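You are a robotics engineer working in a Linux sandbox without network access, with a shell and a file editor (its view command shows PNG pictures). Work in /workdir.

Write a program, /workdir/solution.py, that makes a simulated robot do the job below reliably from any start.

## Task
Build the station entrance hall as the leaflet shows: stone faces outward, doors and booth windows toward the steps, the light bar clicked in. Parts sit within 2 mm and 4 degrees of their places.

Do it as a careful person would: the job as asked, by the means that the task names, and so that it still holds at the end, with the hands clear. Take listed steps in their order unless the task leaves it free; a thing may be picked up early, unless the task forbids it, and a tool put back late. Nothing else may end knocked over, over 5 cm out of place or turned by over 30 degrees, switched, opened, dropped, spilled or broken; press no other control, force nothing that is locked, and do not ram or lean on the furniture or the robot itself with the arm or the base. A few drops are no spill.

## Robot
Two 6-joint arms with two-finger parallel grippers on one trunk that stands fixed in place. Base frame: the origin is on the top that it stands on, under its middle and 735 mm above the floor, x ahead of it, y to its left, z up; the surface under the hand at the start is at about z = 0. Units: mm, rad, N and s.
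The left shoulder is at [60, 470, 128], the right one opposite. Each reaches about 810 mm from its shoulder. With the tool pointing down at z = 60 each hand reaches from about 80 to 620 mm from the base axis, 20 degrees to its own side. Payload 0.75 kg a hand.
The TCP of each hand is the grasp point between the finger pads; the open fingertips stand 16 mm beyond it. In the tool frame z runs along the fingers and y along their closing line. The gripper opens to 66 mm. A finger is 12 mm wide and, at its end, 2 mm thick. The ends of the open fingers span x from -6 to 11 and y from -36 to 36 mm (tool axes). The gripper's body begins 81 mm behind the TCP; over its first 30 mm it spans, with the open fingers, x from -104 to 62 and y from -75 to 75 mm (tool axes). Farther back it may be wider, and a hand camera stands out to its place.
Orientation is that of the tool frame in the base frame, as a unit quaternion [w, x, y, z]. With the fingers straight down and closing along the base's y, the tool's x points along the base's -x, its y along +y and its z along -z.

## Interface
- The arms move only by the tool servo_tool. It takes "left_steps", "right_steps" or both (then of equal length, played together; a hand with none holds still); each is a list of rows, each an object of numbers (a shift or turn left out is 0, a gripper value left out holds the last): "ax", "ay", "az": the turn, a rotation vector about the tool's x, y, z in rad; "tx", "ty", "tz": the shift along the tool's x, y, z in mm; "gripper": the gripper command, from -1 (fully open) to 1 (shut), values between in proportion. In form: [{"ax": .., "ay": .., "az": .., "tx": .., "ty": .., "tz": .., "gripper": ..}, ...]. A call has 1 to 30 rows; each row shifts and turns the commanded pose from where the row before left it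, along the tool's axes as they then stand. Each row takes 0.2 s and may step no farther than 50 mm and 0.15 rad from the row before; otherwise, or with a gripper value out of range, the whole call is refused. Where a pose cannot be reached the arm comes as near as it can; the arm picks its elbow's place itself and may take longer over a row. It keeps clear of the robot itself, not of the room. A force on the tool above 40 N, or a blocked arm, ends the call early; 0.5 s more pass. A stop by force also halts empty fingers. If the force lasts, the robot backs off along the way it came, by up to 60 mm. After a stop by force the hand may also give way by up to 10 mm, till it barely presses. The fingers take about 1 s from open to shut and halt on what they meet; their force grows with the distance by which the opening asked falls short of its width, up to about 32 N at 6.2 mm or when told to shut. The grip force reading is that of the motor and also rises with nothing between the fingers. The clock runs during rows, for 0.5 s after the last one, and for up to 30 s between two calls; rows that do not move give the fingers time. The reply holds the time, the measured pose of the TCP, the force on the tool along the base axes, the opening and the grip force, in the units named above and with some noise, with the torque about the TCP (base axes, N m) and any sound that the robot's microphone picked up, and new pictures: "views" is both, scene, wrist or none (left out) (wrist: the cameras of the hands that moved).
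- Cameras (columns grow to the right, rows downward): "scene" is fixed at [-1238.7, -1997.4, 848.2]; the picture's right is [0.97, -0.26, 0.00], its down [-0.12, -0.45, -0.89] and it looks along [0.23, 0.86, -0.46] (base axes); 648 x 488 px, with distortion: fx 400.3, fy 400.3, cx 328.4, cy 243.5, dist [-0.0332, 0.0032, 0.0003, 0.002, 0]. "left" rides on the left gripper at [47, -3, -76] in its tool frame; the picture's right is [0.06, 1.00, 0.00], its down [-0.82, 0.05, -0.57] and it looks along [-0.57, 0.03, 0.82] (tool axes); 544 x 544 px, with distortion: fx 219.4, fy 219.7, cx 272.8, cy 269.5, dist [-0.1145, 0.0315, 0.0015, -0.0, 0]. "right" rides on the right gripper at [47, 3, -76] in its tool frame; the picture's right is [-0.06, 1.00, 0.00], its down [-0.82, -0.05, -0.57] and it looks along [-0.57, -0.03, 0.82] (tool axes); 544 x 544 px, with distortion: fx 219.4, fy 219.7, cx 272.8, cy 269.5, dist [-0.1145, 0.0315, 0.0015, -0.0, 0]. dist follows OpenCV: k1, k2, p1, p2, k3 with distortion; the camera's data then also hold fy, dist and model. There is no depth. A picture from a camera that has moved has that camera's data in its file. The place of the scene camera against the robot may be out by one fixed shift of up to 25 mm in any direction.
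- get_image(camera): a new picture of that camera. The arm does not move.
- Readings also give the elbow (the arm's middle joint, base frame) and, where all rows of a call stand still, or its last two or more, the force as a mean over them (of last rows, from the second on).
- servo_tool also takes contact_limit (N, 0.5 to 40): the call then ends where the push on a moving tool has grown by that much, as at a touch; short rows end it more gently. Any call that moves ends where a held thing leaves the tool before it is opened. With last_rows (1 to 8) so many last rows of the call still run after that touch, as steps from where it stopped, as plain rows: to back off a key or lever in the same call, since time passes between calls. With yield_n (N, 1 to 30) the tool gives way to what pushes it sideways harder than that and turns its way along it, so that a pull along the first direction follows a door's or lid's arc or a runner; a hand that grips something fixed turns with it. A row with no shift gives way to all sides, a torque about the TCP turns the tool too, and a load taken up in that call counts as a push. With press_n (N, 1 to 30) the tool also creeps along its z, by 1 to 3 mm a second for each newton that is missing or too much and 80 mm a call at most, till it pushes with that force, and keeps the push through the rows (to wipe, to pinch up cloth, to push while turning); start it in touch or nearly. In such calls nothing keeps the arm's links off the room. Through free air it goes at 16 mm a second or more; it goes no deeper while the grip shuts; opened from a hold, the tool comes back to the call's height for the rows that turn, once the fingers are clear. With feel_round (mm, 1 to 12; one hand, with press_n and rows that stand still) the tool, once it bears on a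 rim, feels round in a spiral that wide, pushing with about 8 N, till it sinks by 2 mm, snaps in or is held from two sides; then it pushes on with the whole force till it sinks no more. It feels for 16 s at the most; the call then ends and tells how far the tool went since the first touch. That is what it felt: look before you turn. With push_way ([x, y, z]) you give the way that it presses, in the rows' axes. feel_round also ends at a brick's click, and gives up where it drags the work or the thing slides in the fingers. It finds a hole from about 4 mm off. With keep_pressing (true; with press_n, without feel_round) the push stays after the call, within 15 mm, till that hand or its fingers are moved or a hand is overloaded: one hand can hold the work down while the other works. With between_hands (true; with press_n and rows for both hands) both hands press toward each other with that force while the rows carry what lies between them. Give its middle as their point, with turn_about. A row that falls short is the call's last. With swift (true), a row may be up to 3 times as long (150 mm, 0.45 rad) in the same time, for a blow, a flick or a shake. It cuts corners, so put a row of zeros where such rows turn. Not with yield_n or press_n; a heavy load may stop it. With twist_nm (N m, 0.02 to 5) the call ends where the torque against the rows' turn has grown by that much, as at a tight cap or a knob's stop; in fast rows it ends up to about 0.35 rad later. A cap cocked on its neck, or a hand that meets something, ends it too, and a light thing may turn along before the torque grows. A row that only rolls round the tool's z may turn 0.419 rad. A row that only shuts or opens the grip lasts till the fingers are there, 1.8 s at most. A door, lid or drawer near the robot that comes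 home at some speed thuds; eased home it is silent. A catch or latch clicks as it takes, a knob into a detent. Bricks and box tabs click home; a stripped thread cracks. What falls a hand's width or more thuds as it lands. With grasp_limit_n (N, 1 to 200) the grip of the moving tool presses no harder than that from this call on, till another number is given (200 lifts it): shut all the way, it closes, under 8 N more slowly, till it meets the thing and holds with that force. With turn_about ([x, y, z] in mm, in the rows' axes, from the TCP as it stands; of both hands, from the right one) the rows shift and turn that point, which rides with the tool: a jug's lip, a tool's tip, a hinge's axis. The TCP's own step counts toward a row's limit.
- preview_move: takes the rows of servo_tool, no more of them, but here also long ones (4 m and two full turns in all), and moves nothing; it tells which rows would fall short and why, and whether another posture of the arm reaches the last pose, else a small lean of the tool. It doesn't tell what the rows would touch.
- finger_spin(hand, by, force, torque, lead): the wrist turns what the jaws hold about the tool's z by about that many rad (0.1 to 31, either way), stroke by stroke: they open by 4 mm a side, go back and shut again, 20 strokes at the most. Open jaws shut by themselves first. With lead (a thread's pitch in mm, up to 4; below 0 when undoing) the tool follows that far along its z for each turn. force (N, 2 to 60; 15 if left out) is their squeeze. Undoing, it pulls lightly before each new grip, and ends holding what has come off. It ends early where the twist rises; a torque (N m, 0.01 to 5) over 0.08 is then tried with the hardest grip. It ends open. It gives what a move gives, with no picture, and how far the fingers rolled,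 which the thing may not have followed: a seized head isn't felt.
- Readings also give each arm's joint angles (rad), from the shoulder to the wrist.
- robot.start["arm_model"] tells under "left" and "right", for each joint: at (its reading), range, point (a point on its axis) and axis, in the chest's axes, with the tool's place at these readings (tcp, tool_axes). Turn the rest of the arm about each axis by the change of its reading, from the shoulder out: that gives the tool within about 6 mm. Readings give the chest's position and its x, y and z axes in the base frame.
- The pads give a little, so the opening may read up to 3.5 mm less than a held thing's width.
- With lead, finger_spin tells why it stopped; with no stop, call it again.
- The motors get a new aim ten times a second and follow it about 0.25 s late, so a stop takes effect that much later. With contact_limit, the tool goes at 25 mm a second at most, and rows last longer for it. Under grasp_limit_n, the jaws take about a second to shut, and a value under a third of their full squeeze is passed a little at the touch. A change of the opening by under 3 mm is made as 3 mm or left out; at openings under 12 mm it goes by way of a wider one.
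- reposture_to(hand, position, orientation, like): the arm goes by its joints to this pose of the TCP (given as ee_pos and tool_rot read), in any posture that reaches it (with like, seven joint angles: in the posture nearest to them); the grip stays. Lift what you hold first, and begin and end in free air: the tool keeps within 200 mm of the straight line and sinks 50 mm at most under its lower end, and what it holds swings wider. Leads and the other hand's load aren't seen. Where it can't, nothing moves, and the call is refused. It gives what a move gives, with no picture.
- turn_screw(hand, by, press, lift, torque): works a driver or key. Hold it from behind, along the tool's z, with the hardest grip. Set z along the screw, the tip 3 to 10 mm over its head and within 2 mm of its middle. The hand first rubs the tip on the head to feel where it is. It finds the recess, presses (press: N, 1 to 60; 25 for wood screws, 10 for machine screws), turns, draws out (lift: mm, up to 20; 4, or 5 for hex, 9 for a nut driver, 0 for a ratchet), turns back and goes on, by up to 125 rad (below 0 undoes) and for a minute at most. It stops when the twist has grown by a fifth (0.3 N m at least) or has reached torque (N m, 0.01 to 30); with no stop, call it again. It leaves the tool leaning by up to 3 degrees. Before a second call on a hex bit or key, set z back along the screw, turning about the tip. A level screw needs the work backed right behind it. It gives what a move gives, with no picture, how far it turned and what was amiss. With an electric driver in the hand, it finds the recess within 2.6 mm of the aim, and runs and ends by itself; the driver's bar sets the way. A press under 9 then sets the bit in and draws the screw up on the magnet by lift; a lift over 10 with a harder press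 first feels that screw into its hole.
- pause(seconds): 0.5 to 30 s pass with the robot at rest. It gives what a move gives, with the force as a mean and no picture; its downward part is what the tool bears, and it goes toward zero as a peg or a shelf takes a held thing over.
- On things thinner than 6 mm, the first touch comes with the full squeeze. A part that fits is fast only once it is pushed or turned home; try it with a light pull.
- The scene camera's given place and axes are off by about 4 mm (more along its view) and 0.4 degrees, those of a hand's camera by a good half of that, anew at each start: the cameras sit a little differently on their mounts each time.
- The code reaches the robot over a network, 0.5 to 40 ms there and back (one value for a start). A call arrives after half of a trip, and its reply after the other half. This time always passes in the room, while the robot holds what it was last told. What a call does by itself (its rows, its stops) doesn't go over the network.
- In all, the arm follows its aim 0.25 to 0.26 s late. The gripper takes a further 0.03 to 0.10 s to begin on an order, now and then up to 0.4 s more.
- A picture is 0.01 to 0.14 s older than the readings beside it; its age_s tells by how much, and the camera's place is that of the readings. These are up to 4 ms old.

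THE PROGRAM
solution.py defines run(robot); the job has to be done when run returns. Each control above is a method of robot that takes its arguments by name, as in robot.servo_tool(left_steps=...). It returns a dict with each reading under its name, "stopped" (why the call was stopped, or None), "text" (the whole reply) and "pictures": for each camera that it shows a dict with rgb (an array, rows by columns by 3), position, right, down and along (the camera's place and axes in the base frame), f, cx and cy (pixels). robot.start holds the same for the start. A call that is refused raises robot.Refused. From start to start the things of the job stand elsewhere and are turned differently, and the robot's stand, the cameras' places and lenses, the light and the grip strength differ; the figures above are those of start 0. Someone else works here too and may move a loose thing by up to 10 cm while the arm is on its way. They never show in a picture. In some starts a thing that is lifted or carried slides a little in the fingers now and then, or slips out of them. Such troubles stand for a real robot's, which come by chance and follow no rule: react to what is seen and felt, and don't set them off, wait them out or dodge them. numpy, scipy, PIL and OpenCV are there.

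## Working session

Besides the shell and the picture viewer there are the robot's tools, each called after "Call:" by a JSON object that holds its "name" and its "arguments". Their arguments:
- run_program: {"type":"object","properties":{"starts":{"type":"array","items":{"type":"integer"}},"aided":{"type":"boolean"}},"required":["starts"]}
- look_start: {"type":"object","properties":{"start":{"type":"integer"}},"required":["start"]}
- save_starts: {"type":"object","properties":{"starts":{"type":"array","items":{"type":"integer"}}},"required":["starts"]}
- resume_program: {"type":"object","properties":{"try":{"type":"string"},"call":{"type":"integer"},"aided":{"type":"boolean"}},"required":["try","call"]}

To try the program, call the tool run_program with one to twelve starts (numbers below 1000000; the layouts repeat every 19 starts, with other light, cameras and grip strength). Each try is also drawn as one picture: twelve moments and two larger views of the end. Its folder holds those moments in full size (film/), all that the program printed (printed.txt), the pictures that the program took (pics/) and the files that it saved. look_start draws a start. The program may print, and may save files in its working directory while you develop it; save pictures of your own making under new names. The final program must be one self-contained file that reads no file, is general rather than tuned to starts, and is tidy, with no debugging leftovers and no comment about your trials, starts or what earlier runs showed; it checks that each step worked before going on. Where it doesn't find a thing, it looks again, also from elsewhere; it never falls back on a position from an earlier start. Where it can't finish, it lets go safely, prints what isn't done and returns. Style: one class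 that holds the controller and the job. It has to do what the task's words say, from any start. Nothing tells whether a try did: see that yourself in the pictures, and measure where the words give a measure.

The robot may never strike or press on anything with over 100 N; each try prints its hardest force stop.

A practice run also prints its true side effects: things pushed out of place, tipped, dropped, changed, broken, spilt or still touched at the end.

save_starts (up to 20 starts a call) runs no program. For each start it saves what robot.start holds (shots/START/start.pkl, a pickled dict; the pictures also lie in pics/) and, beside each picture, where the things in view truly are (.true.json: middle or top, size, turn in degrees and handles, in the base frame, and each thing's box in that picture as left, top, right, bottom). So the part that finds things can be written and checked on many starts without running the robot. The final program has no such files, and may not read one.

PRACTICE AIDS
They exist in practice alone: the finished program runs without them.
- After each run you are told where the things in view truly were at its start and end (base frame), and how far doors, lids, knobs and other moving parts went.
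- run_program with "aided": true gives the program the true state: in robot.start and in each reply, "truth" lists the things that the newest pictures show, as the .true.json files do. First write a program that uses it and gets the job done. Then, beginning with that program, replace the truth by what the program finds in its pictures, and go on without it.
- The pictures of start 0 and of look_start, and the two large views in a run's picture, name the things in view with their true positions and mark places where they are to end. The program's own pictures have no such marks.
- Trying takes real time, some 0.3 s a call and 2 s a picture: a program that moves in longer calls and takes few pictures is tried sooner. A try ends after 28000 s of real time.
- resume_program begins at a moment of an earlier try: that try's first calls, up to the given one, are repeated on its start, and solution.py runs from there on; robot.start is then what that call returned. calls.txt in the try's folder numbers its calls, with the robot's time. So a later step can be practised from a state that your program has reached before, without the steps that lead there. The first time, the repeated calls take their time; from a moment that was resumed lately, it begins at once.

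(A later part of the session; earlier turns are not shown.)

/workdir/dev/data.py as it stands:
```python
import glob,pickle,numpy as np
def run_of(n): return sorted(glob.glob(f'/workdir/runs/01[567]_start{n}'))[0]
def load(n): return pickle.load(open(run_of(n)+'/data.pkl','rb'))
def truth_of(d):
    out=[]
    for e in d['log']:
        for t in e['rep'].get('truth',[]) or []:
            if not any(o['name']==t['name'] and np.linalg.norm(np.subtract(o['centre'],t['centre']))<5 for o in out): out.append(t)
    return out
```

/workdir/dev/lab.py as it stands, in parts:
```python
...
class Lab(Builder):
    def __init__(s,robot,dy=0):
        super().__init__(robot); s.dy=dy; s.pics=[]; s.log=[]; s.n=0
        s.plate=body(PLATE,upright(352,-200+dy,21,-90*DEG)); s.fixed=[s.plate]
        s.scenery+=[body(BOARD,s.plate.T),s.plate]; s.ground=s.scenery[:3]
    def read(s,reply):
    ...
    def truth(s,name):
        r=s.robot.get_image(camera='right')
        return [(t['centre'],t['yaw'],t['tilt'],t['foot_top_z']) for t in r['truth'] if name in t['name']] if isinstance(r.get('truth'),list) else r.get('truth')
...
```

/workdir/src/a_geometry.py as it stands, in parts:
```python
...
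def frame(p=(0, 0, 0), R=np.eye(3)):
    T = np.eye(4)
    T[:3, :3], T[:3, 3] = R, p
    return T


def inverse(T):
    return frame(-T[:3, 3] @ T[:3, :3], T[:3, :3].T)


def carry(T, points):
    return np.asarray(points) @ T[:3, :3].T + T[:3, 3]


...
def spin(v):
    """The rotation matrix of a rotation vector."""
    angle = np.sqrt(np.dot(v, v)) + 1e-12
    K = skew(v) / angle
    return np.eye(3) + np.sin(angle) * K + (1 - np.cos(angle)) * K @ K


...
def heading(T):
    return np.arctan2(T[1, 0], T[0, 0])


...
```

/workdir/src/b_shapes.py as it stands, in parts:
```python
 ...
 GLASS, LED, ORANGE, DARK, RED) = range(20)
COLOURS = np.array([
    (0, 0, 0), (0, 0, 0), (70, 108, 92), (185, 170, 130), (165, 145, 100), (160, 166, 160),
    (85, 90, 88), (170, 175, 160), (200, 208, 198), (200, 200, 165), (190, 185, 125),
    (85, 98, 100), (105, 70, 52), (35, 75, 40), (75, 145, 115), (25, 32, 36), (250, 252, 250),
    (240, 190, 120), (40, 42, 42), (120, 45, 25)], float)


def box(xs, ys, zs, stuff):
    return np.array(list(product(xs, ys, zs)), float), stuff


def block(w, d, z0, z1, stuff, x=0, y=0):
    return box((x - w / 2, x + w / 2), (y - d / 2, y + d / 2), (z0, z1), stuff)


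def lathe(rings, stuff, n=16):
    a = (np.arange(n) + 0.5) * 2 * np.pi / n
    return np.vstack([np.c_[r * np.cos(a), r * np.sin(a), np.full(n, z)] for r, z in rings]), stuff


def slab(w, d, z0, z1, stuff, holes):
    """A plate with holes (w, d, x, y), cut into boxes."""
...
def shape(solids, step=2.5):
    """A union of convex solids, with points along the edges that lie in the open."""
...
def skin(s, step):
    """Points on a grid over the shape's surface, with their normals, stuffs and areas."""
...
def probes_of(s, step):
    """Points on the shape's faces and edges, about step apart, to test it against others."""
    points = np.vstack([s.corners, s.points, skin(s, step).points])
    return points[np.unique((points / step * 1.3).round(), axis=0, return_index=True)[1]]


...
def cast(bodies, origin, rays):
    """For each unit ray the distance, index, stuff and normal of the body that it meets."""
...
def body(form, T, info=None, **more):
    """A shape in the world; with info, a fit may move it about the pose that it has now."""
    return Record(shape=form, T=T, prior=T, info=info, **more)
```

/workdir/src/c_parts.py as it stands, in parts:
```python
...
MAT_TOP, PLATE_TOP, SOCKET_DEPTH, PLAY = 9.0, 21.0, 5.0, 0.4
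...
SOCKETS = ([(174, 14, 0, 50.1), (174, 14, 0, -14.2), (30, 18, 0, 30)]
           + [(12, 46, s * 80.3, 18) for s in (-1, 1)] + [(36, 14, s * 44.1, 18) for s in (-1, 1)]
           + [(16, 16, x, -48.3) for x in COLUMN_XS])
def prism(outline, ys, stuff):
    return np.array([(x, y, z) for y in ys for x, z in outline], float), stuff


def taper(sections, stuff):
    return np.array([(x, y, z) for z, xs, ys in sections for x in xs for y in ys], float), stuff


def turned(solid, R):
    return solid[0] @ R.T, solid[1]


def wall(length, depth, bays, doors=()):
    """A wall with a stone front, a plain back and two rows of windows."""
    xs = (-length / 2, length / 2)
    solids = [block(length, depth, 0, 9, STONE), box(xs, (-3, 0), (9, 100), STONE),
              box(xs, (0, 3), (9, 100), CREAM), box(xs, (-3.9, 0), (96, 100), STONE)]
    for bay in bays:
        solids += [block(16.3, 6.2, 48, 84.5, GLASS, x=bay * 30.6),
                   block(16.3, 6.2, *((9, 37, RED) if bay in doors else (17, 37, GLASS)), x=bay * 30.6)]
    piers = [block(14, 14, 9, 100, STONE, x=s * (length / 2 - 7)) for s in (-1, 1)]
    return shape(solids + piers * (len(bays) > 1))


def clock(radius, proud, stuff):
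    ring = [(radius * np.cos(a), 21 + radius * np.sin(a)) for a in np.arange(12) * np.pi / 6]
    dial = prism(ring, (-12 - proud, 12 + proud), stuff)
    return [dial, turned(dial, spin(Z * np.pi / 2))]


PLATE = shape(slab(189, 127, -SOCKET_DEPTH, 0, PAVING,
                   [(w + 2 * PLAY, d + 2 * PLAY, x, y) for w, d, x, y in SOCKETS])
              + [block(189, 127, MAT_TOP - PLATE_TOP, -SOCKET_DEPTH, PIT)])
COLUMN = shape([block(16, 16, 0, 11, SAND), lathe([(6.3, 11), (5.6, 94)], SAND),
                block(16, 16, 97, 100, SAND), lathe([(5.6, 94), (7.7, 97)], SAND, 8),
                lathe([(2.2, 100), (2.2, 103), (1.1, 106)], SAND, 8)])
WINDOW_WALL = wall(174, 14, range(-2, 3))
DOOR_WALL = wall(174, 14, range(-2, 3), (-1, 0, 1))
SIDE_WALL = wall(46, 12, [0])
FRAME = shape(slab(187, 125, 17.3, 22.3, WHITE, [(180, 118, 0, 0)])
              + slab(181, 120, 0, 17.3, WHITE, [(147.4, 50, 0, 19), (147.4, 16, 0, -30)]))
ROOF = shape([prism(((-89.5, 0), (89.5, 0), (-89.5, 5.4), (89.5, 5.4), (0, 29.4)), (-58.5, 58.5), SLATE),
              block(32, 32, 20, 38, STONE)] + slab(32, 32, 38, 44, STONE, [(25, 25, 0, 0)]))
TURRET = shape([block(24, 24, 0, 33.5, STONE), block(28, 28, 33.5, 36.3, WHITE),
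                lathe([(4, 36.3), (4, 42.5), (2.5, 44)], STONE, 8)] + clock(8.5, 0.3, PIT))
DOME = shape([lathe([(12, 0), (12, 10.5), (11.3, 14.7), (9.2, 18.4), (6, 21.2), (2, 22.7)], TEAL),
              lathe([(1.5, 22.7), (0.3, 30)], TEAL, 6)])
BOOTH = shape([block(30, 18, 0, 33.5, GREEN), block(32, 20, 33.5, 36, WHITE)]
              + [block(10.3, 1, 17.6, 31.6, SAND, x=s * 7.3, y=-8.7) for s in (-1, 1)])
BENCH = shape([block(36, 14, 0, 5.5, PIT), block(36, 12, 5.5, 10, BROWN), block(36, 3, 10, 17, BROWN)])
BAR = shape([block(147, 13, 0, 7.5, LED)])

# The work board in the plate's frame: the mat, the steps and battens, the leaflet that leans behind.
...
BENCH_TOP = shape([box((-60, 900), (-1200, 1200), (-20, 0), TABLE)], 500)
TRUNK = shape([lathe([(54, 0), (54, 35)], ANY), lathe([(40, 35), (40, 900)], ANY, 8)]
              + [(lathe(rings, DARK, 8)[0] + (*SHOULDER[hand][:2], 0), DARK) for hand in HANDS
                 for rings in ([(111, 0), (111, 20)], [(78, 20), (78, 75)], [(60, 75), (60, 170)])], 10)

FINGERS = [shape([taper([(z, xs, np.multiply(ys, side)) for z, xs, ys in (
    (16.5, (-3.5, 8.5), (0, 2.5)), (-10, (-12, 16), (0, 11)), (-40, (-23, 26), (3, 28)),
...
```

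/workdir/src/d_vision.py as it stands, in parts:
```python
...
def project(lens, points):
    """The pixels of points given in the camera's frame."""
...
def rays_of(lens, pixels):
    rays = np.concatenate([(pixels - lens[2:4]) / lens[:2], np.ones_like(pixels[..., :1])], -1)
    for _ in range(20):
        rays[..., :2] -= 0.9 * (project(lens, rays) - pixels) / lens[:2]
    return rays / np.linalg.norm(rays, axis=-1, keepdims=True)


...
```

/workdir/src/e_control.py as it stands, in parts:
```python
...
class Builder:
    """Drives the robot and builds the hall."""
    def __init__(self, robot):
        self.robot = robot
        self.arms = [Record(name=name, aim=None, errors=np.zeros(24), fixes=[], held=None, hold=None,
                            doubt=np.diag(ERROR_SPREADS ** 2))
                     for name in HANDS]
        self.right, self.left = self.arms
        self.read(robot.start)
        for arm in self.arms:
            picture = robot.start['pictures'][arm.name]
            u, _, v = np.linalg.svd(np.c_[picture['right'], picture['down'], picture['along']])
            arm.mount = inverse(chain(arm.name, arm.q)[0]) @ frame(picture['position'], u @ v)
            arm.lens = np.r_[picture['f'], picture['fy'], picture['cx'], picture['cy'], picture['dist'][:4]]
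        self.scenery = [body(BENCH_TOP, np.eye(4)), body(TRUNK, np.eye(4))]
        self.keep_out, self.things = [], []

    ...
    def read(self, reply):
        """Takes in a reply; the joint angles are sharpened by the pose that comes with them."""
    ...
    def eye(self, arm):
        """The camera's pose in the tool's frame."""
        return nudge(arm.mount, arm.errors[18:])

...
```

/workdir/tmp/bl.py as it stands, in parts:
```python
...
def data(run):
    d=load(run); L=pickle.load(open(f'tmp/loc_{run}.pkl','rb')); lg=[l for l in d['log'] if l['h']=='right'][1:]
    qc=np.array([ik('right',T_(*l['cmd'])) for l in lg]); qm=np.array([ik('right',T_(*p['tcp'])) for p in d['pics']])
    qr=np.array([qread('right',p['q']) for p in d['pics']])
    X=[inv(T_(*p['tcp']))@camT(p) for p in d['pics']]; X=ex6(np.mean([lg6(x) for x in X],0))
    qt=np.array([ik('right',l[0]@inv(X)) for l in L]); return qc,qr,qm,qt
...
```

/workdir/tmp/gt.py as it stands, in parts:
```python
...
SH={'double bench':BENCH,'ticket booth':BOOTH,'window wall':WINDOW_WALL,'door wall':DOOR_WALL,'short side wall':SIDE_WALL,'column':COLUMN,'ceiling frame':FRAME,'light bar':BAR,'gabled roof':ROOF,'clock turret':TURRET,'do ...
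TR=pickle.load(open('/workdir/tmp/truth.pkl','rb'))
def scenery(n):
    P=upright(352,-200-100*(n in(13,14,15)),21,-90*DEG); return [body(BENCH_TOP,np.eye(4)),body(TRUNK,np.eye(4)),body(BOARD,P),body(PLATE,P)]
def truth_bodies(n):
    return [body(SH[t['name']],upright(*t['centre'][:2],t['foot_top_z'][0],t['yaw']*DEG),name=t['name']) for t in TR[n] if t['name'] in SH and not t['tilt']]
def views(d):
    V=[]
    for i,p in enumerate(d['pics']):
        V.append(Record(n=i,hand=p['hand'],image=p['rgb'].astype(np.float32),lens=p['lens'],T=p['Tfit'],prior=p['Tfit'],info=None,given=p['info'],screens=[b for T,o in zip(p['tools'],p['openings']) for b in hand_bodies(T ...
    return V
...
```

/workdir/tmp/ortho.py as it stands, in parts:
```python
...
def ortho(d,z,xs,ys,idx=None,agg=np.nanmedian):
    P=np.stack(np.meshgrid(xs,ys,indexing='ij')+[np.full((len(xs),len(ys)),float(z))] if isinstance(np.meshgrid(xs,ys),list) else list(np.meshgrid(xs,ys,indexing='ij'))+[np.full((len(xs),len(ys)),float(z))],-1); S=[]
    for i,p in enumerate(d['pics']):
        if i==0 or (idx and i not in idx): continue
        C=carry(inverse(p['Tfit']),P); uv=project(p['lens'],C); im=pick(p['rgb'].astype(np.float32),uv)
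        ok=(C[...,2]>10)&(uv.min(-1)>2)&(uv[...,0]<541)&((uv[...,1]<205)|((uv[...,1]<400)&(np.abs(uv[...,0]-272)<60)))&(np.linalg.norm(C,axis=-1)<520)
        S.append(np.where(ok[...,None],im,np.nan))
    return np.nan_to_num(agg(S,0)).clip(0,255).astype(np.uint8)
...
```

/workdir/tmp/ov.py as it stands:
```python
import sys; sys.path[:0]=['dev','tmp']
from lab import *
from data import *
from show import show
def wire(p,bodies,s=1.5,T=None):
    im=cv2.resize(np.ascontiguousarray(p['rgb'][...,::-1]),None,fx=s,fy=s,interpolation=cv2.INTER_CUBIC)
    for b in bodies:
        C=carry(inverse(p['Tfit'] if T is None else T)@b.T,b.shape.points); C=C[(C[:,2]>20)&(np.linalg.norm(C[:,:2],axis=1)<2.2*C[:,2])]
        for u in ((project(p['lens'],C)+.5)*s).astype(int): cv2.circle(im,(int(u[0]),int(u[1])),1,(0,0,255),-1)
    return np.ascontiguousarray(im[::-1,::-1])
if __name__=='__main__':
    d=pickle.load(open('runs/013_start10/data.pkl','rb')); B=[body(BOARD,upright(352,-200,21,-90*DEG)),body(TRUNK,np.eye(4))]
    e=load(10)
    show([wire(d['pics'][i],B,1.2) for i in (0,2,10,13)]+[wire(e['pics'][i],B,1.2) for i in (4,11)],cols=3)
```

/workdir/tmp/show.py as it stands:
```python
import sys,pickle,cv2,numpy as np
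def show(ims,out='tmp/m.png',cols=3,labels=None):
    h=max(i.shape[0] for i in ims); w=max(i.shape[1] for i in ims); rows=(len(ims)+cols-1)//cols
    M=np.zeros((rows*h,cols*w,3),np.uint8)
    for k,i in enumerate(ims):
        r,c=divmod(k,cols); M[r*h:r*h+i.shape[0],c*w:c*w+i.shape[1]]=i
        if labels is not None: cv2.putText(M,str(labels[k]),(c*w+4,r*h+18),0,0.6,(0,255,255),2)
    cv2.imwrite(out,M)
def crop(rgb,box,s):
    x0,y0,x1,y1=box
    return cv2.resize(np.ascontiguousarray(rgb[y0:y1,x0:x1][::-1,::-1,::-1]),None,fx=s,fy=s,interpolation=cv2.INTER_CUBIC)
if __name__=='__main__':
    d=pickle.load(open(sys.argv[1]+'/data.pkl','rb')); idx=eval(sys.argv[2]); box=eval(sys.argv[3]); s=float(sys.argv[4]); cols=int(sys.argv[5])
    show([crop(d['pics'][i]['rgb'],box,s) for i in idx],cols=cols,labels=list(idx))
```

```bash
cd /workdir
python3 - <<'E'
s=open('src/b_shapes.py').read()
a=s.index('COLOURS ='); b=s.index('def box(')
s=s[:a]+'''COLOURS = np.array([
    (0, 0, 0), (0, 0, 0), (70, 100, 90), (183, 176, 144), (165, 150, 112), (166, 175, 172),
    (90, 96, 96), (175, 184, 166), (192, 202, 190), (222, 228, 204), (218, 220, 166),
    (98, 112, 116), (105, 76, 58), (85, 132, 96), (85, 150, 136), (48, 58, 60), (239, 239, 228),
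    (185, 150, 108), (58, 63, 67), (120, 52, 30)], float)


'''+s[b:]
open('src/b_shapes.py','w').write(s)
s=open('src/c_parts.py').read()
a=s.index('def wall('); b=s.index('FINGERS =')
s=s[:a]+'''def wall(length, depth, bays, doors=()):
    """A wall with a stone front, a plain back and two rows of windows."""
    xs = (-length / 2, length / 2)
    solids = [block(length, depth, 0, 9, STONE), box(xs, (-3, 0), (9, 100), STONE),
              box(xs, (0, 3), (9, 100), CREAM), box(xs, (-3.9, 0), (96, 100), STONE)]
    for bay in bays:
        solids += [block(16.3, 6.2, 48, 84.5, GLASS, x=bay * 30.6),
                   block(16.3, 6.2, *((9, 37, RED) if bay in doors else (17, 37, GLASS)), x=bay * 30.6)]
    piers = [block(14, 14, 9, 100, STONE, x=s * (length / 2 - 7)) for s in (-1, 1)]
    return solids + piers * (len(bays) > 1)


def dials(radius, proud, stuff):
    ring = [(radius * np.cos(a), 21 + radius * np.sin(a)) for a in np.arange(12) * np.pi / 6]
    dial = prism(ring, (-12 - proud, 12 + proud), stuff)
    return [dial, turned(dial, spin(Z * np.pi / 2))]


def part(name, solids, turns=1):
    """A shape that can be searched for; it looks the same in so many turns about its z."""
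    s = shape(solids)
    size = s.high - s.low
    s.name, s.turns = name, turns
    s.skin = skin(s, np.sqrt(size @ np.roll(size, 1) / 130))
    s.probes = probes_of(s, 6)
    return s


PLATE = part('base plate', slab(189, 127, -SOCKET_DEPTH, 0, PAVING,
                                [(w + 2 * PLAY, d + 2 * PLAY, x, y) for w, d, x, y in SOCKETS])
             + [block(189, 127, MAT_TOP - PLATE_TOP, -SOCKET_DEPTH, PIT)])
COLUMN = part('column', [block(16, 16, 0, 11, SAND), lathe([(6.3, 11), (5.6, 94)], SAND),
                         lathe([(5.6, 94), (7.7, 97)], SAND, 8), block(16, 16, 97, 100, SAND),
                         lathe([(2.2, 100), (2.2, 103), (1.1, 106)], SAND, 8)], 4)
WINDOW_WALL = part('window wall', wall(174, 14, range(-2, 3)))
DOOR_WALL = part('door wall', wall(174, 14, range(-2, 3), (-1, 0, 1)))
SIDE_WALL = part('side wall', wall(46, 12, [0]))
FRAME = part('ceiling frame', slab(187, 125, 17.3, 22.3, WHITE, [(180, 118, 0, 0)])
             + slab(181, 120, 0, 17.3, WHITE, [(147.4, 50, 0, 19), (147.4, 16, 0, -30)]))
ROOF = part('roof', [prism(((-89.5, 0), (89.5, 0), (-89.5, 5.4), (89.5, 5.4), (0, 29.4)), (-58.5, 58.5), SLATE),
                     block(32, 32, 20, 38, STONE)] + slab(32, 32, 38, 44, STONE, [(25, 25, 0, 0)]), 2)
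TURRET = part('turret', [block(24, 24, 0, 33.5, STONE), block(28, 28, 33.5, 36.3, WHITE),
                         lathe([(4, 36.3), (4, 42.5), (2.5, 44)], STONE, 8)]
              + dials(8.7, 0.2, DARK) + dials(7.5, 0.4, LED), 4)
DOME = part('dome', [lathe([(12, 0), (12, 10.5), (11.3, 14.7), (9.2, 18.4), (6, 21.2), (2, 22.7)], TEAL),
                     lathe([(1.5, 22.7), (0.3, 30)], TEAL, 6)], 16)
BOOTH = part('booth', [block(30, 18, 0, 33.5, GREEN), block(32, 20, 33.5, 36, WHITE)]
             + [block(10.3, 1, 17.6, 31.6, SAND, x=s * 7.3, y=-8.7) for s in (-1, 1)])
BENCH = part('bench', [block(36, 14, 0, 5.5, PAVING), block(36, 12, 5.5, 10, BROWN),
                       block(36, 3, 10, 17, BROWN)], 2)
BAR = part('light bar', [block(147, 13, 0, 7.5, LED)], 2)

# The work board in the plate's frame: mat, steps and battens, racks, and the leaflet that leans behind.
RACKS = ([(174, 14, -235, y) for y in (53, -2)] + [(46, 12, x, -57) for x in (-285, -185)]
         + [(16, 16, -135 - 40 * k, -117) for k in range(6)])
MAT_BOARD = shape([block(760, 520, -PLATE_TOP, -13, PLY, y=98), block(752, 512, -13, -12, MAT, y=98)], 20)
BOARD = [MAT_BOARD,
         shape([taper([(-12, (-74, 74), (-81, -63.5)), (-3, (-74, 74), (-69, -63.5))], PAVING),
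                block(114, 163, -12.5, -7, ORANGE, y=-9), block(207, 76, -12.5, -7, ORANGE, y=-9)], 20),
         shape([block(w + 9, d + 9, -12.5, -6.5, ORANGE, x, y) for w, d, x, y in RACKS], 20),
         shape([taper([(-12, (-212, 212), (160, 310)), (252, (-212, 212), (306, 310))], ANY)], 20)]
ROOM = ([shape([box((-60, 900), (-1200, 1200), (-20, 0), TABLE)], 500),
         shape([lathe([(54, 0), (54, 40), (40, 90)], ANY), lathe([(32, 90), (32, 900)], ANY, 8)], 50)]
        + [shape([(lathe(rings, DARK, 8)[0] + (*SHOULDER[hand][:2], 0), DARK) for rings in (
            [(111, 0), (111, 20)], [(76, 20), (76, 75)], [(60, 75), (60, 170)])], 50) for hand in HANDS])

'''+s[b:]
open('src/c_parts.py','w').write(s)
s=open('src/e_control.py').read()
s=s.replace("self.scenery = [body(BENCH_TOP, np.eye(4)), body(TRUNK, np.eye(4))]","self.scenery = [body(form, np.eye(4)) for form in ROOM]")
open('src/e_control.py','w').write(s)
s=open('dev/lab.py').read()
s=s.replace("s.scenery+=[body(BOARD,s.plate.T),s.plate]; s.ground=s.scenery[:3]","s.scenery+=[body(f,s.plate.T) for f in BOARD]+[s.plate]; s.ground=s.scenery[:-1]")
open('dev/lab.py','w').write(s)
s=open('tmp/gt.py').read()
s=s.replace("[body(BENCH_TOP,np.eye(4)),body(TRUNK,np.eye(4)),body(BOARD,P),body(PLATE,P)]","[body(f,np.eye(4)) for f in ROOM]+[body(f,P) for f in BOARD+[PLATE]]")
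open('tmp/gt.py','w').write(s)
E
cat > src/d_vision2.py <<'E'
# Searching goes by colour: a pose scores where its pixels fit the part better than they fit
# what is known to stand there. Colours are binned by red/green, blue/green and brightness.

TONE_LOW, TONE_STEP, TONE_BINS = np.array([-0.9, -0.9, 2.5]), np.array([0.03, 0.03, 0.1]), (60, 42, 32)
STRANGE = 5.0
ROWS = 400


def tone(rgb):
    r, g, b = np.moveaxis(np.log(rgb + 4), -1, 0)
    return np.stack([r - g, b - g, (r + g + b) / 3], -1)


def facing(normal_z):
    return (normal_z > 0.25).astype(int) + (normal_z > 0.7)


def oddness_table():
    """How odd each binned colour is for each stuff, on an upright, a sloping and a level face."""
    tones = TONE_LOW + (np.indices(TONE_BINS).reshape(3, -1).T + 0.5) * TONE_STEP
    table = np.zeros((len(COLOURS), 3, len(tones)), np.float32)
    for stuff, (level, shadow) in product(range(len(COLOURS)), enumerate((1, 0.45, 0))):
        usual = tone(COLOURS[stuff])
        hue = 0.035 + 0.03 * shadow + 0.13 * np.abs(usual[:2]).max() + 0.05 * max(4.5 - usual[2], 0)
        miss = tones - usual - shadow * np.array([0.01, -0.08, -0.66])
        miss /= np.c_[np.full((len(miss), 2), hue), np.where(miss[:, 2] < 0, 0.45, 0.2 + 0.15 * shadow)]
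        table[stuff, level] = np.minimum(2.5 * np.log1p((miss ** 2).sum(1) / 3) + 0.5 * shadow, STRANGE)
    table[ANY] = 1.5
    return table


ODDNESS = oddness_table()


def digest(view, bodies):
    """Renders the known bodies into a view and bins its colours, freed of their cast."""
    grid = np.stack(np.meshgrid(np.arange(0.5, view.image.shape[1], 2), np.arange(0.5, ROWS, 2)), -1)
    view.rays = rays_of(view.lens, grid).reshape(-1, 3) @ view.T[:3, :3].T
    view.reach, view.stuff, view.level = np.full(len(view.rays), np.inf), *np.zeros((2, len(view.rays)), int)
    paint(view, view.screens + bodies)
    tones = tone(view.image[:ROWS])
    plain = np.isin(view.stuff, (MAT, TABLE))
    tints = (tones[::2, ::2].reshape(-1, 3) - tone(COLOURS)[view.stuff])[plain]
    tints = tints[(np.abs(tints) < (0.2, 0.16, 0.6)).all(1)]
    tones -= np.median(tints, 0) + (0, 0, 0.02) if len(tints) > 2000 else 0
    view.bins = np.ravel_multi_index(np.moveaxis(((tones - TONE_LOW) / TONE_STEP).astype(int), -1, 0),
                                     TONE_BINS, 'clip').ravel()
    rows, columns = np.indices(tones.shape[:2]) // 2
    view.cell = (rows * grid.shape[1] + columns).ravel().astype(np.int32)


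def paint(view, bodies):
    reach, _, stuff, normal = cast(bodies, view.T[:3, 3], view.rays)
    k = reach < view.reach
    view.reach[k], view.stuff[k], view.level[k] = reach[k], stuff[k], facing(normal[k, 2])


def sight(view, points):
    """The pixel's index for points in the camera's frame, and whether nothing known hides them."""
    u, v = np.moveaxis((project(view.lens.astype(np.float32), points) + 0.5).astype(int), -1, 0)
    inside = (points[..., 2] > 10) & (u >= 0) & (u < view.image.shape[1]) & (v >= 0) & (v < ROWS)
    pixel = (v * view.image.shape[1] + u) * inside
    distance = np.sqrt(np.einsum('...i,...i', points, points))
    return pixel, inside & (distance < view.reach[view.cell[pixel]] + 6), distance


def oddness(view, pixel):
    cell = view.cell[pixel]
    return ODDNESS[view.stuff[cell], view.level[cell], view.bins[pixel]]


def evidence(views, form, poses, thin=1):
    """For each pose of a shape, how much better it explains the views, and its area in them."""
    points, normals, stuffs, areas = (a[::thin] for a in vars(form.skin).values())
    gain, area = np.zeros((2, len(poses)))
    level = facing(poses[:, 2, :3] @ normals.T)
    for view in views:
        M = (inverse(view.T) @ poses).astype(np.float32)
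        middle = M[:, :3, :3] @ form.middle + M[:, :3, 3]
        k = np.flatnonzero((middle[:, 2] > 0) & (middle[:, 1] < middle[:, 2]) & ((middle ** 2).sum(1) < 520 ** 2))
        turn = M[k, :3, :3].transpose(0, 2, 1)
        P = points.astype(np.float32) @ turn + M[k, None, :3, 3]
        pixel, seen, distance = sight(view, P)
        slant = np.maximum(-np.einsum('...i,...i', P, normals.astype(np.float32) @ turn), 0) / distance
        weight = seen * slant * areas * thin * (view.lens[0] / np.maximum(distance, 100)) ** 2
        gain[k] += (weight * (oddness(view, pixel) - ODDNESS[stuffs, level[k], view.bins[pixel]])).sum(1)
        area[k] += weight.sum(1)
    return gain, area


def promise(views, form, points):
    """How well the colours seen at each point speak for a shape there."""
    best = ODDNESS[np.unique(form.skin.stuffs)].min((0, 1))
    total, count = np.zeros((2, len(points)))
    for view in views:
        pixel, seen, distance = sight(view, carry(inverse(view.T), points).astype(np.float32))
        seen &= distance < 520
        total += seen * (oddness(view, pixel) - best[view.bins[pixel]] - 1)
        count += seen
    return np.maximum(total / (count + 1.5), 0)


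def spun(poses, turns, form):
    """Poses turned about the shape's middle by rotation vectors in world axes."""
    result = poses.copy()
    result[:, :3, :3] = Rotation.from_rotvec(turns).as_matrix() @ poses[:, :3, :3]
    result[:, :3, 3] += (poses[:, :3, :3] - result[:, :3, :3]) @ form.middle
    return result


def evolve(poses, rate, vary, rounds=14, keep=24):
    """Improves poses by varying the best of them, by less and less; returns the best one."""
    scores = rate(poses, 5)
    poses = poses[np.argsort(-scores)[:keep * 6]]
    scores = rate(poses, 1)
    for scale in np.geomspace(1, 0.12, rounds):
        best = np.argsort(-scores)[:max(int(keep * scale), 5)]
        young = vary(poses[np.resize(best, 130)], scale)
        poses, scores = np.vstack([poses[best], young]), np.r_[scores[best], rate(young, 1)]
    return poses[scores.argmax()]


E
cat > src/g_find.py <<'E'
    # ---- finding things

    def floor(self, points):
        """The height of the table, the mat or the plate under these points."""
        heights = np.zeros(points.shape[:-1])
        if self.plate is not None:
            local = carry(inverse(self.plate.T), points)[..., :2]
            for s, top in ((MAT_BOARD, MAT_TOP), (PLATE, PLATE_TOP)):
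                heights[((local > s.low[:2]) & (local < s.high[:2])).all(-1)] = top
        return heights

    def grounded(self, form, poses):
        """These poses, raised or lowered till the shape touches the floor."""
        probes = form.probes[::len(form.probes) // 150 + 1]
        points = np.vstack([probes, form.corners]) @ poses[:, :3, :3].transpose(0, 2, 1) + poses[:, None, :3, 3]
        poses[:, 2, 3] -= (points[..., 2] - self.floor(points)).min(1)
        return poses

    def search(self, views, form, hints=(), tips=True):
        """The pose on the floor that best explains the views, or None."""
        rng, size = self.random, form.high - form.low
        spots = np.mgrid[-20:560:5, -760:330:5, 0:1].reshape(3, -1).T + rng.uniform(-2, 2, 3) * (1, 1, 0)
        spots[:, 2] = self.floor(spots)
        hope = np.max([promise(views, form, spots + Z * h) for h in {7, max(0.6 * size[2], 7)}], 0) ** 3
        if hope.max() == 0:
            return None
        n = 2500
        rests = np.array([frame(R=spin(v * np.pi / 2)) for v in (0 * X, 0 * X, 0 * X, X, -X, Y, -Y, 2 * X)])
        poses = spun(rests[rng.integers(len(rests) if tips else 1, size=n)], rng.uniform(0, 7, (n, 1)) * Z, form)
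        inner = form.middle + 0.8 * (rng.choice(form.skin.points, n) - form.middle)
        poses[:, :3, 3] = rng.choice(spots, n, p=hope / hope.sum()) - (poses[:, :3, :3] @ inner[..., None])[..., 0]

        def vary(parents, scale):
            m = len(parents)
            turns = rng.normal(size=(m, 3)) * np.array([0.6, 0.6, 1]) * scale * 12 / (size.max() * 0.4 + 25)
            turns[rng.random(m) < 0.6 or not tips if False else (rng.random(m) < 0.6) | (not tips), :2] = 0
            leap = rng.random(m) < 0.2
            axes = np.where((rng.random((m, 1)) < 0.5) | (not tips), Z, parents[np.arange(m), :3, rng.integers(3, size=m)])
            turns[leap] = (axes * rng.integers(1, 4, (m, 1)) * np.pi / 2)[leap]
            young = spun(parents, turns, form)
            young[:, :2, 3] += rng.normal(size=(m, 2)) * rng.random((m, 1)) * scale * (6 + size.max() / 10)
            return self.grounded(form, young)

        poses = np.vstack([self.grounded(form, poses), np.reshape(hints, (-1, 4, 4))])
        return evolve(poses, lambda p, thin: evidence(views, form, p, thin)[0], vary)

E
sed -i 's/turns\[rng.random(m) < 0.6 or not tips if False else (rng.random(m) < 0.6) | (not tips), :2\]/turns[(rng.random(m) < 0.6) | (not tips), :2]/' src/g_find.py
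cat > tmp/det.py <<'E'
import sys; sys.path[:0]=['dev','tmp']
from gt import *
ORDER=[ROOF,FRAME,DOOR_WALL,WINDOW_WALL,SIDE_WALL,SIDE_WALL]+[COLUMN]*6+[BAR,TURRET,BOOTH,BENCH,BENCH,DOME]
def judge(n,form,T):
    c=carry(T,form.middle); C=[t for t in TR[n] if SH.get(t['name']) is form]
    tilt=np.degrees(np.arccos(np.clip(T[2,2],-1,1)))
    if not C: return 'no truth %s yaw %.0f tilt %.0f'%(c.round(),heading(T)/DEG,tilt),False
    t=min(C,key=lambda t:np.linalg.norm(t['centre']-c)); m=360/form.turns if form is not DOME else 1e-3; dy=(heading(T)/DEG-t['yaw']+m/2)%m-m/2
    bad=np.linalg.norm(c-t['centre'])>4 or (abs(dy)>6 and t['tilt']<40) or abs(tilt-t['tilt'])>8
    return 'd %s yaw %.1f tilt %.0f/%d'%((c-t['centre']).round(1),dy,tilt,t['tilt']),bad
def fake(n):
    b=Builder.__new__(Builder); b.scenery=scenery(n); b.plate=b.scenery[-1]; b.random=np.random.default_rng(0); b.things=[]; b.keep_out=[]; return b
if __name__=='__main__':
  for n in map(int,sys.argv[1:]):
    b=fake(n); V=views(load(n))[1:]; t0=time.time()
    for v in V: digest(v,b.scenery)
    print('== layout',n,'digest %.1f'%(time.time()-t0))
    for form in ORDER:
        t0=time.time(); T=b.search(V,form,tips=form.high.max()<60)
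        if T is None: print(form.name,'none'); continue
        g,a=evidence(V,form,T[None]); s,bad=judge(n,form,T)
        print('%-14s %.1fs gain %6.0f area %6.0f q %.2f'%(form.name,time.time()-t0,g[0],a[0],g[0]/a[0]),s,'BAD'*bool(bad))
        for v in V: paint(v,[body(form,T)])
E
export OMP_NUM_THREADS=1 OPENBLAS_NUM_THREADS=1; python3 tmp/det.py 3 > tmp/a.txt 2>&1 & python3 tmp/det.py 8 > tmp/b.txt 2>&1; wait; cat tmp/a.txt tmp/b.txt
```

```text
== layout 3 digest 3.2
roof           0.6s gain 143386 area  42581 q 3.37 d [1.1 4.1 0. ] yaw 1.4 tilt 0/0 BAD
ceiling frame  0.5s gain  86110 area  20942 q 4.11 d [-1.4 -0.7  0.2] yaw -1.1 tilt 0/0 
door wall      1.0s gain 130460 area  51060 q 2.56 d [-1.6  0.   0. ] yaw 179.5 tilt 0/0 BAD
window wall    1.0s gain 108330 area  40223 q 2.69 d [2.1 1.9 0. ] yaw -1.4 tilt 0/0 
side wall      0.9s gain  45794 area  19384 q 2.36 d [-1.1  1.6 -0. ] yaw -0.0 tilt 0/0 
side wall      0.9s gain  20317 area   9142 q 2.22 d [-1.7 -0.2  0. ] yaw 0.8 tilt 0/0 
column         0.7s gain  15684 area   6287 q 2.49 d [-1.  -0.1  0. ] yaw 13.9 tilt 0/0 BAD
column         0.7s gain  14828 area   6476 q 2.29 d [-0.6  0.5  0. ] yaw -3.5 tilt 0/0 
column         0.7s gain  12620 area   4502 q 2.80 d [-1.1 -0.5 -0. ] yaw 8.6 tilt 0/0 BAD
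column         0.7s gain  11803 area   4721 q 2.50 d [-1.7 -0.3  0. ] yaw 4.7 tilt 0/0 
column         0.6s gain   9517 area   3739 q 2.54 d [-1.4 -0.7  0. ] yaw 9.8 tilt 0/0 BAD
column         0.6s gain   7906 area   3390 q 2.33 d [-1.4  0.4 -0. ] yaw -4.9 tilt 0/0 
light bar      0.9s gain  32346 area   9423 q 3.43 d [ 1.2 -1.2 -0.2] yaw 0.0 tilt 0/0 
turret         0.8s gain  12915 area   9729 q 1.33 d [93.9 30.1 19.4] yaw 3.1 tilt 6/87 BAD
booth          0.3s gain   2192 area    948 q 2.31 d [  56.8 -621.5   -3.2] yaw 67.1 tilt 157/0 BAD
bench          0.8s gain   6874 area   2887 q 2.38 d [-0.8 -1.4  0.2] yaw 0.6 tilt 2/0 
bench          0.9s gain   3989 area   5151 q 0.77 d [59.7 96.2  0.1] yaw 13.3 tilt 162/0 BAD
dome           0.4s gain   3687 area   1046 q 3.52 d [ 4.  -2.4  8.5] yaw 0.0 tilt 24/105 BAD
== layout 8 digest 3.2
roof           0.6s gain 130216 area  38379 q 3.39 d [0.4 3.3 0. ] yaw 0.3 tilt 0/0 
ceiling frame  0.6s gain 137909 area  31211 q 4.42 d [-1.4  1.2  0.2] yaw -0.9 tilt 0/0 
door wall      1.0s gain 128669 area  50801 q 2.53 d [-1.6 -0.   0. ] yaw 179.9 tilt 0/0 BAD
window wall    1.0s gain 111609 area  39974 q 2.79 d [1.8 1.7 0. ] yaw -1.2 tilt 0/0 
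side wall      0.9s gain  46401 area  19331 q 2.40 d [-0.9 -0.1 -0. ] yaw 0.6 tilt 0/0 
side wall      0.9s gain  18347 area   8155 q 2.25 d [-1.8  2.3  0. ] yaw 2.7 tilt 0/0 
column         0.7s gain  16295 area   6321 q 2.58 d [-0.7  0.9 -0. ] yaw 2.2 tilt 0/0 
column         0.7s gain  15160 area   6253 q 2.42 d [-1.4 -0.3  0. ] yaw 13.1 tilt 0/0 BAD
column         0.6s gain  12735 area   4377 q 2.91 d [-1.7 -0.1 -0. ] yaw 3.0 tilt 0/0 
column         0.7s gain  12392 area   4733 q 2.62 d [-1.6 -0.5 -0. ] yaw 6.3 tilt 0/0 BAD
column         0.6s gain   9462 area   3619 q 2.61 d [-1.5 -0.2 -0. ] yaw 3.4 tilt 0/0 
column         0.6s gain   8209 area   3452 q 2.38 d [-1.5  1.1 -0. ] yaw -1.5 tilt 0/0 
light bar      0.8s gain  10390 area   4353 q 2.39 d [ 2.3  0.8 -0.2] yaw -0.2 tilt 0/0 
turret         0.8s gain   5460 area   3698 q 1.48 d [-1.1 -0.9  0.5] yaw 5.1 tilt 87/87 
booth          0.7s gain   4190 area   2750 q 1.52 d [-1.3  0.3  0.3] yaw -0.2 tilt 1/0 
bench          0.9s gain   4317 area   5158 q 0.84 d [112.8   0.3  10.9] yaw -25.1 tilt 165/96 BAD
bench          0.7s gain   3592 area   1525 q 2.35 d [-1.  -1.2  0.5] yaw 1.2 tilt 3/0 
dome           0.4s gain   4525 area   1658 q 2.73 d [ 0.2 -0.4  0.1] yaw -0.0 tilt 1/0 
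```

```bash
cd /workdir && cat > tmp/odd.py <<'E'
import sys; sys.path[:0]=['dev','tmp']
from det import *
from show import show
n=int(sys.argv[1]); b=fake(n); V=views(load(n)); ims=[]
for i in eval(sys.argv[2]):
    v=V[i]; digest(v,b.scenery+truth_bodies(n)); o=oddness(v,np.arange(544*ROWS)).reshape(ROWS,544)
    ims+=[np.ascontiguousarray((255*(v.image[:330,:,::-1][::-1,::-1]/255)**.7).astype(np.uint8)),np.repeat((o[:330][::-1,::-1,None]*50).astype(np.uint8),3,2)]
show([cv2.resize(i,None,fx=1.5,fy=1.5,interpolation=cv2.INTER_CUBIC) for i in ims],cols=2)
E
python3 tmp/odd.py 3 "[12,13,20]"
```

```text
(no output)
```

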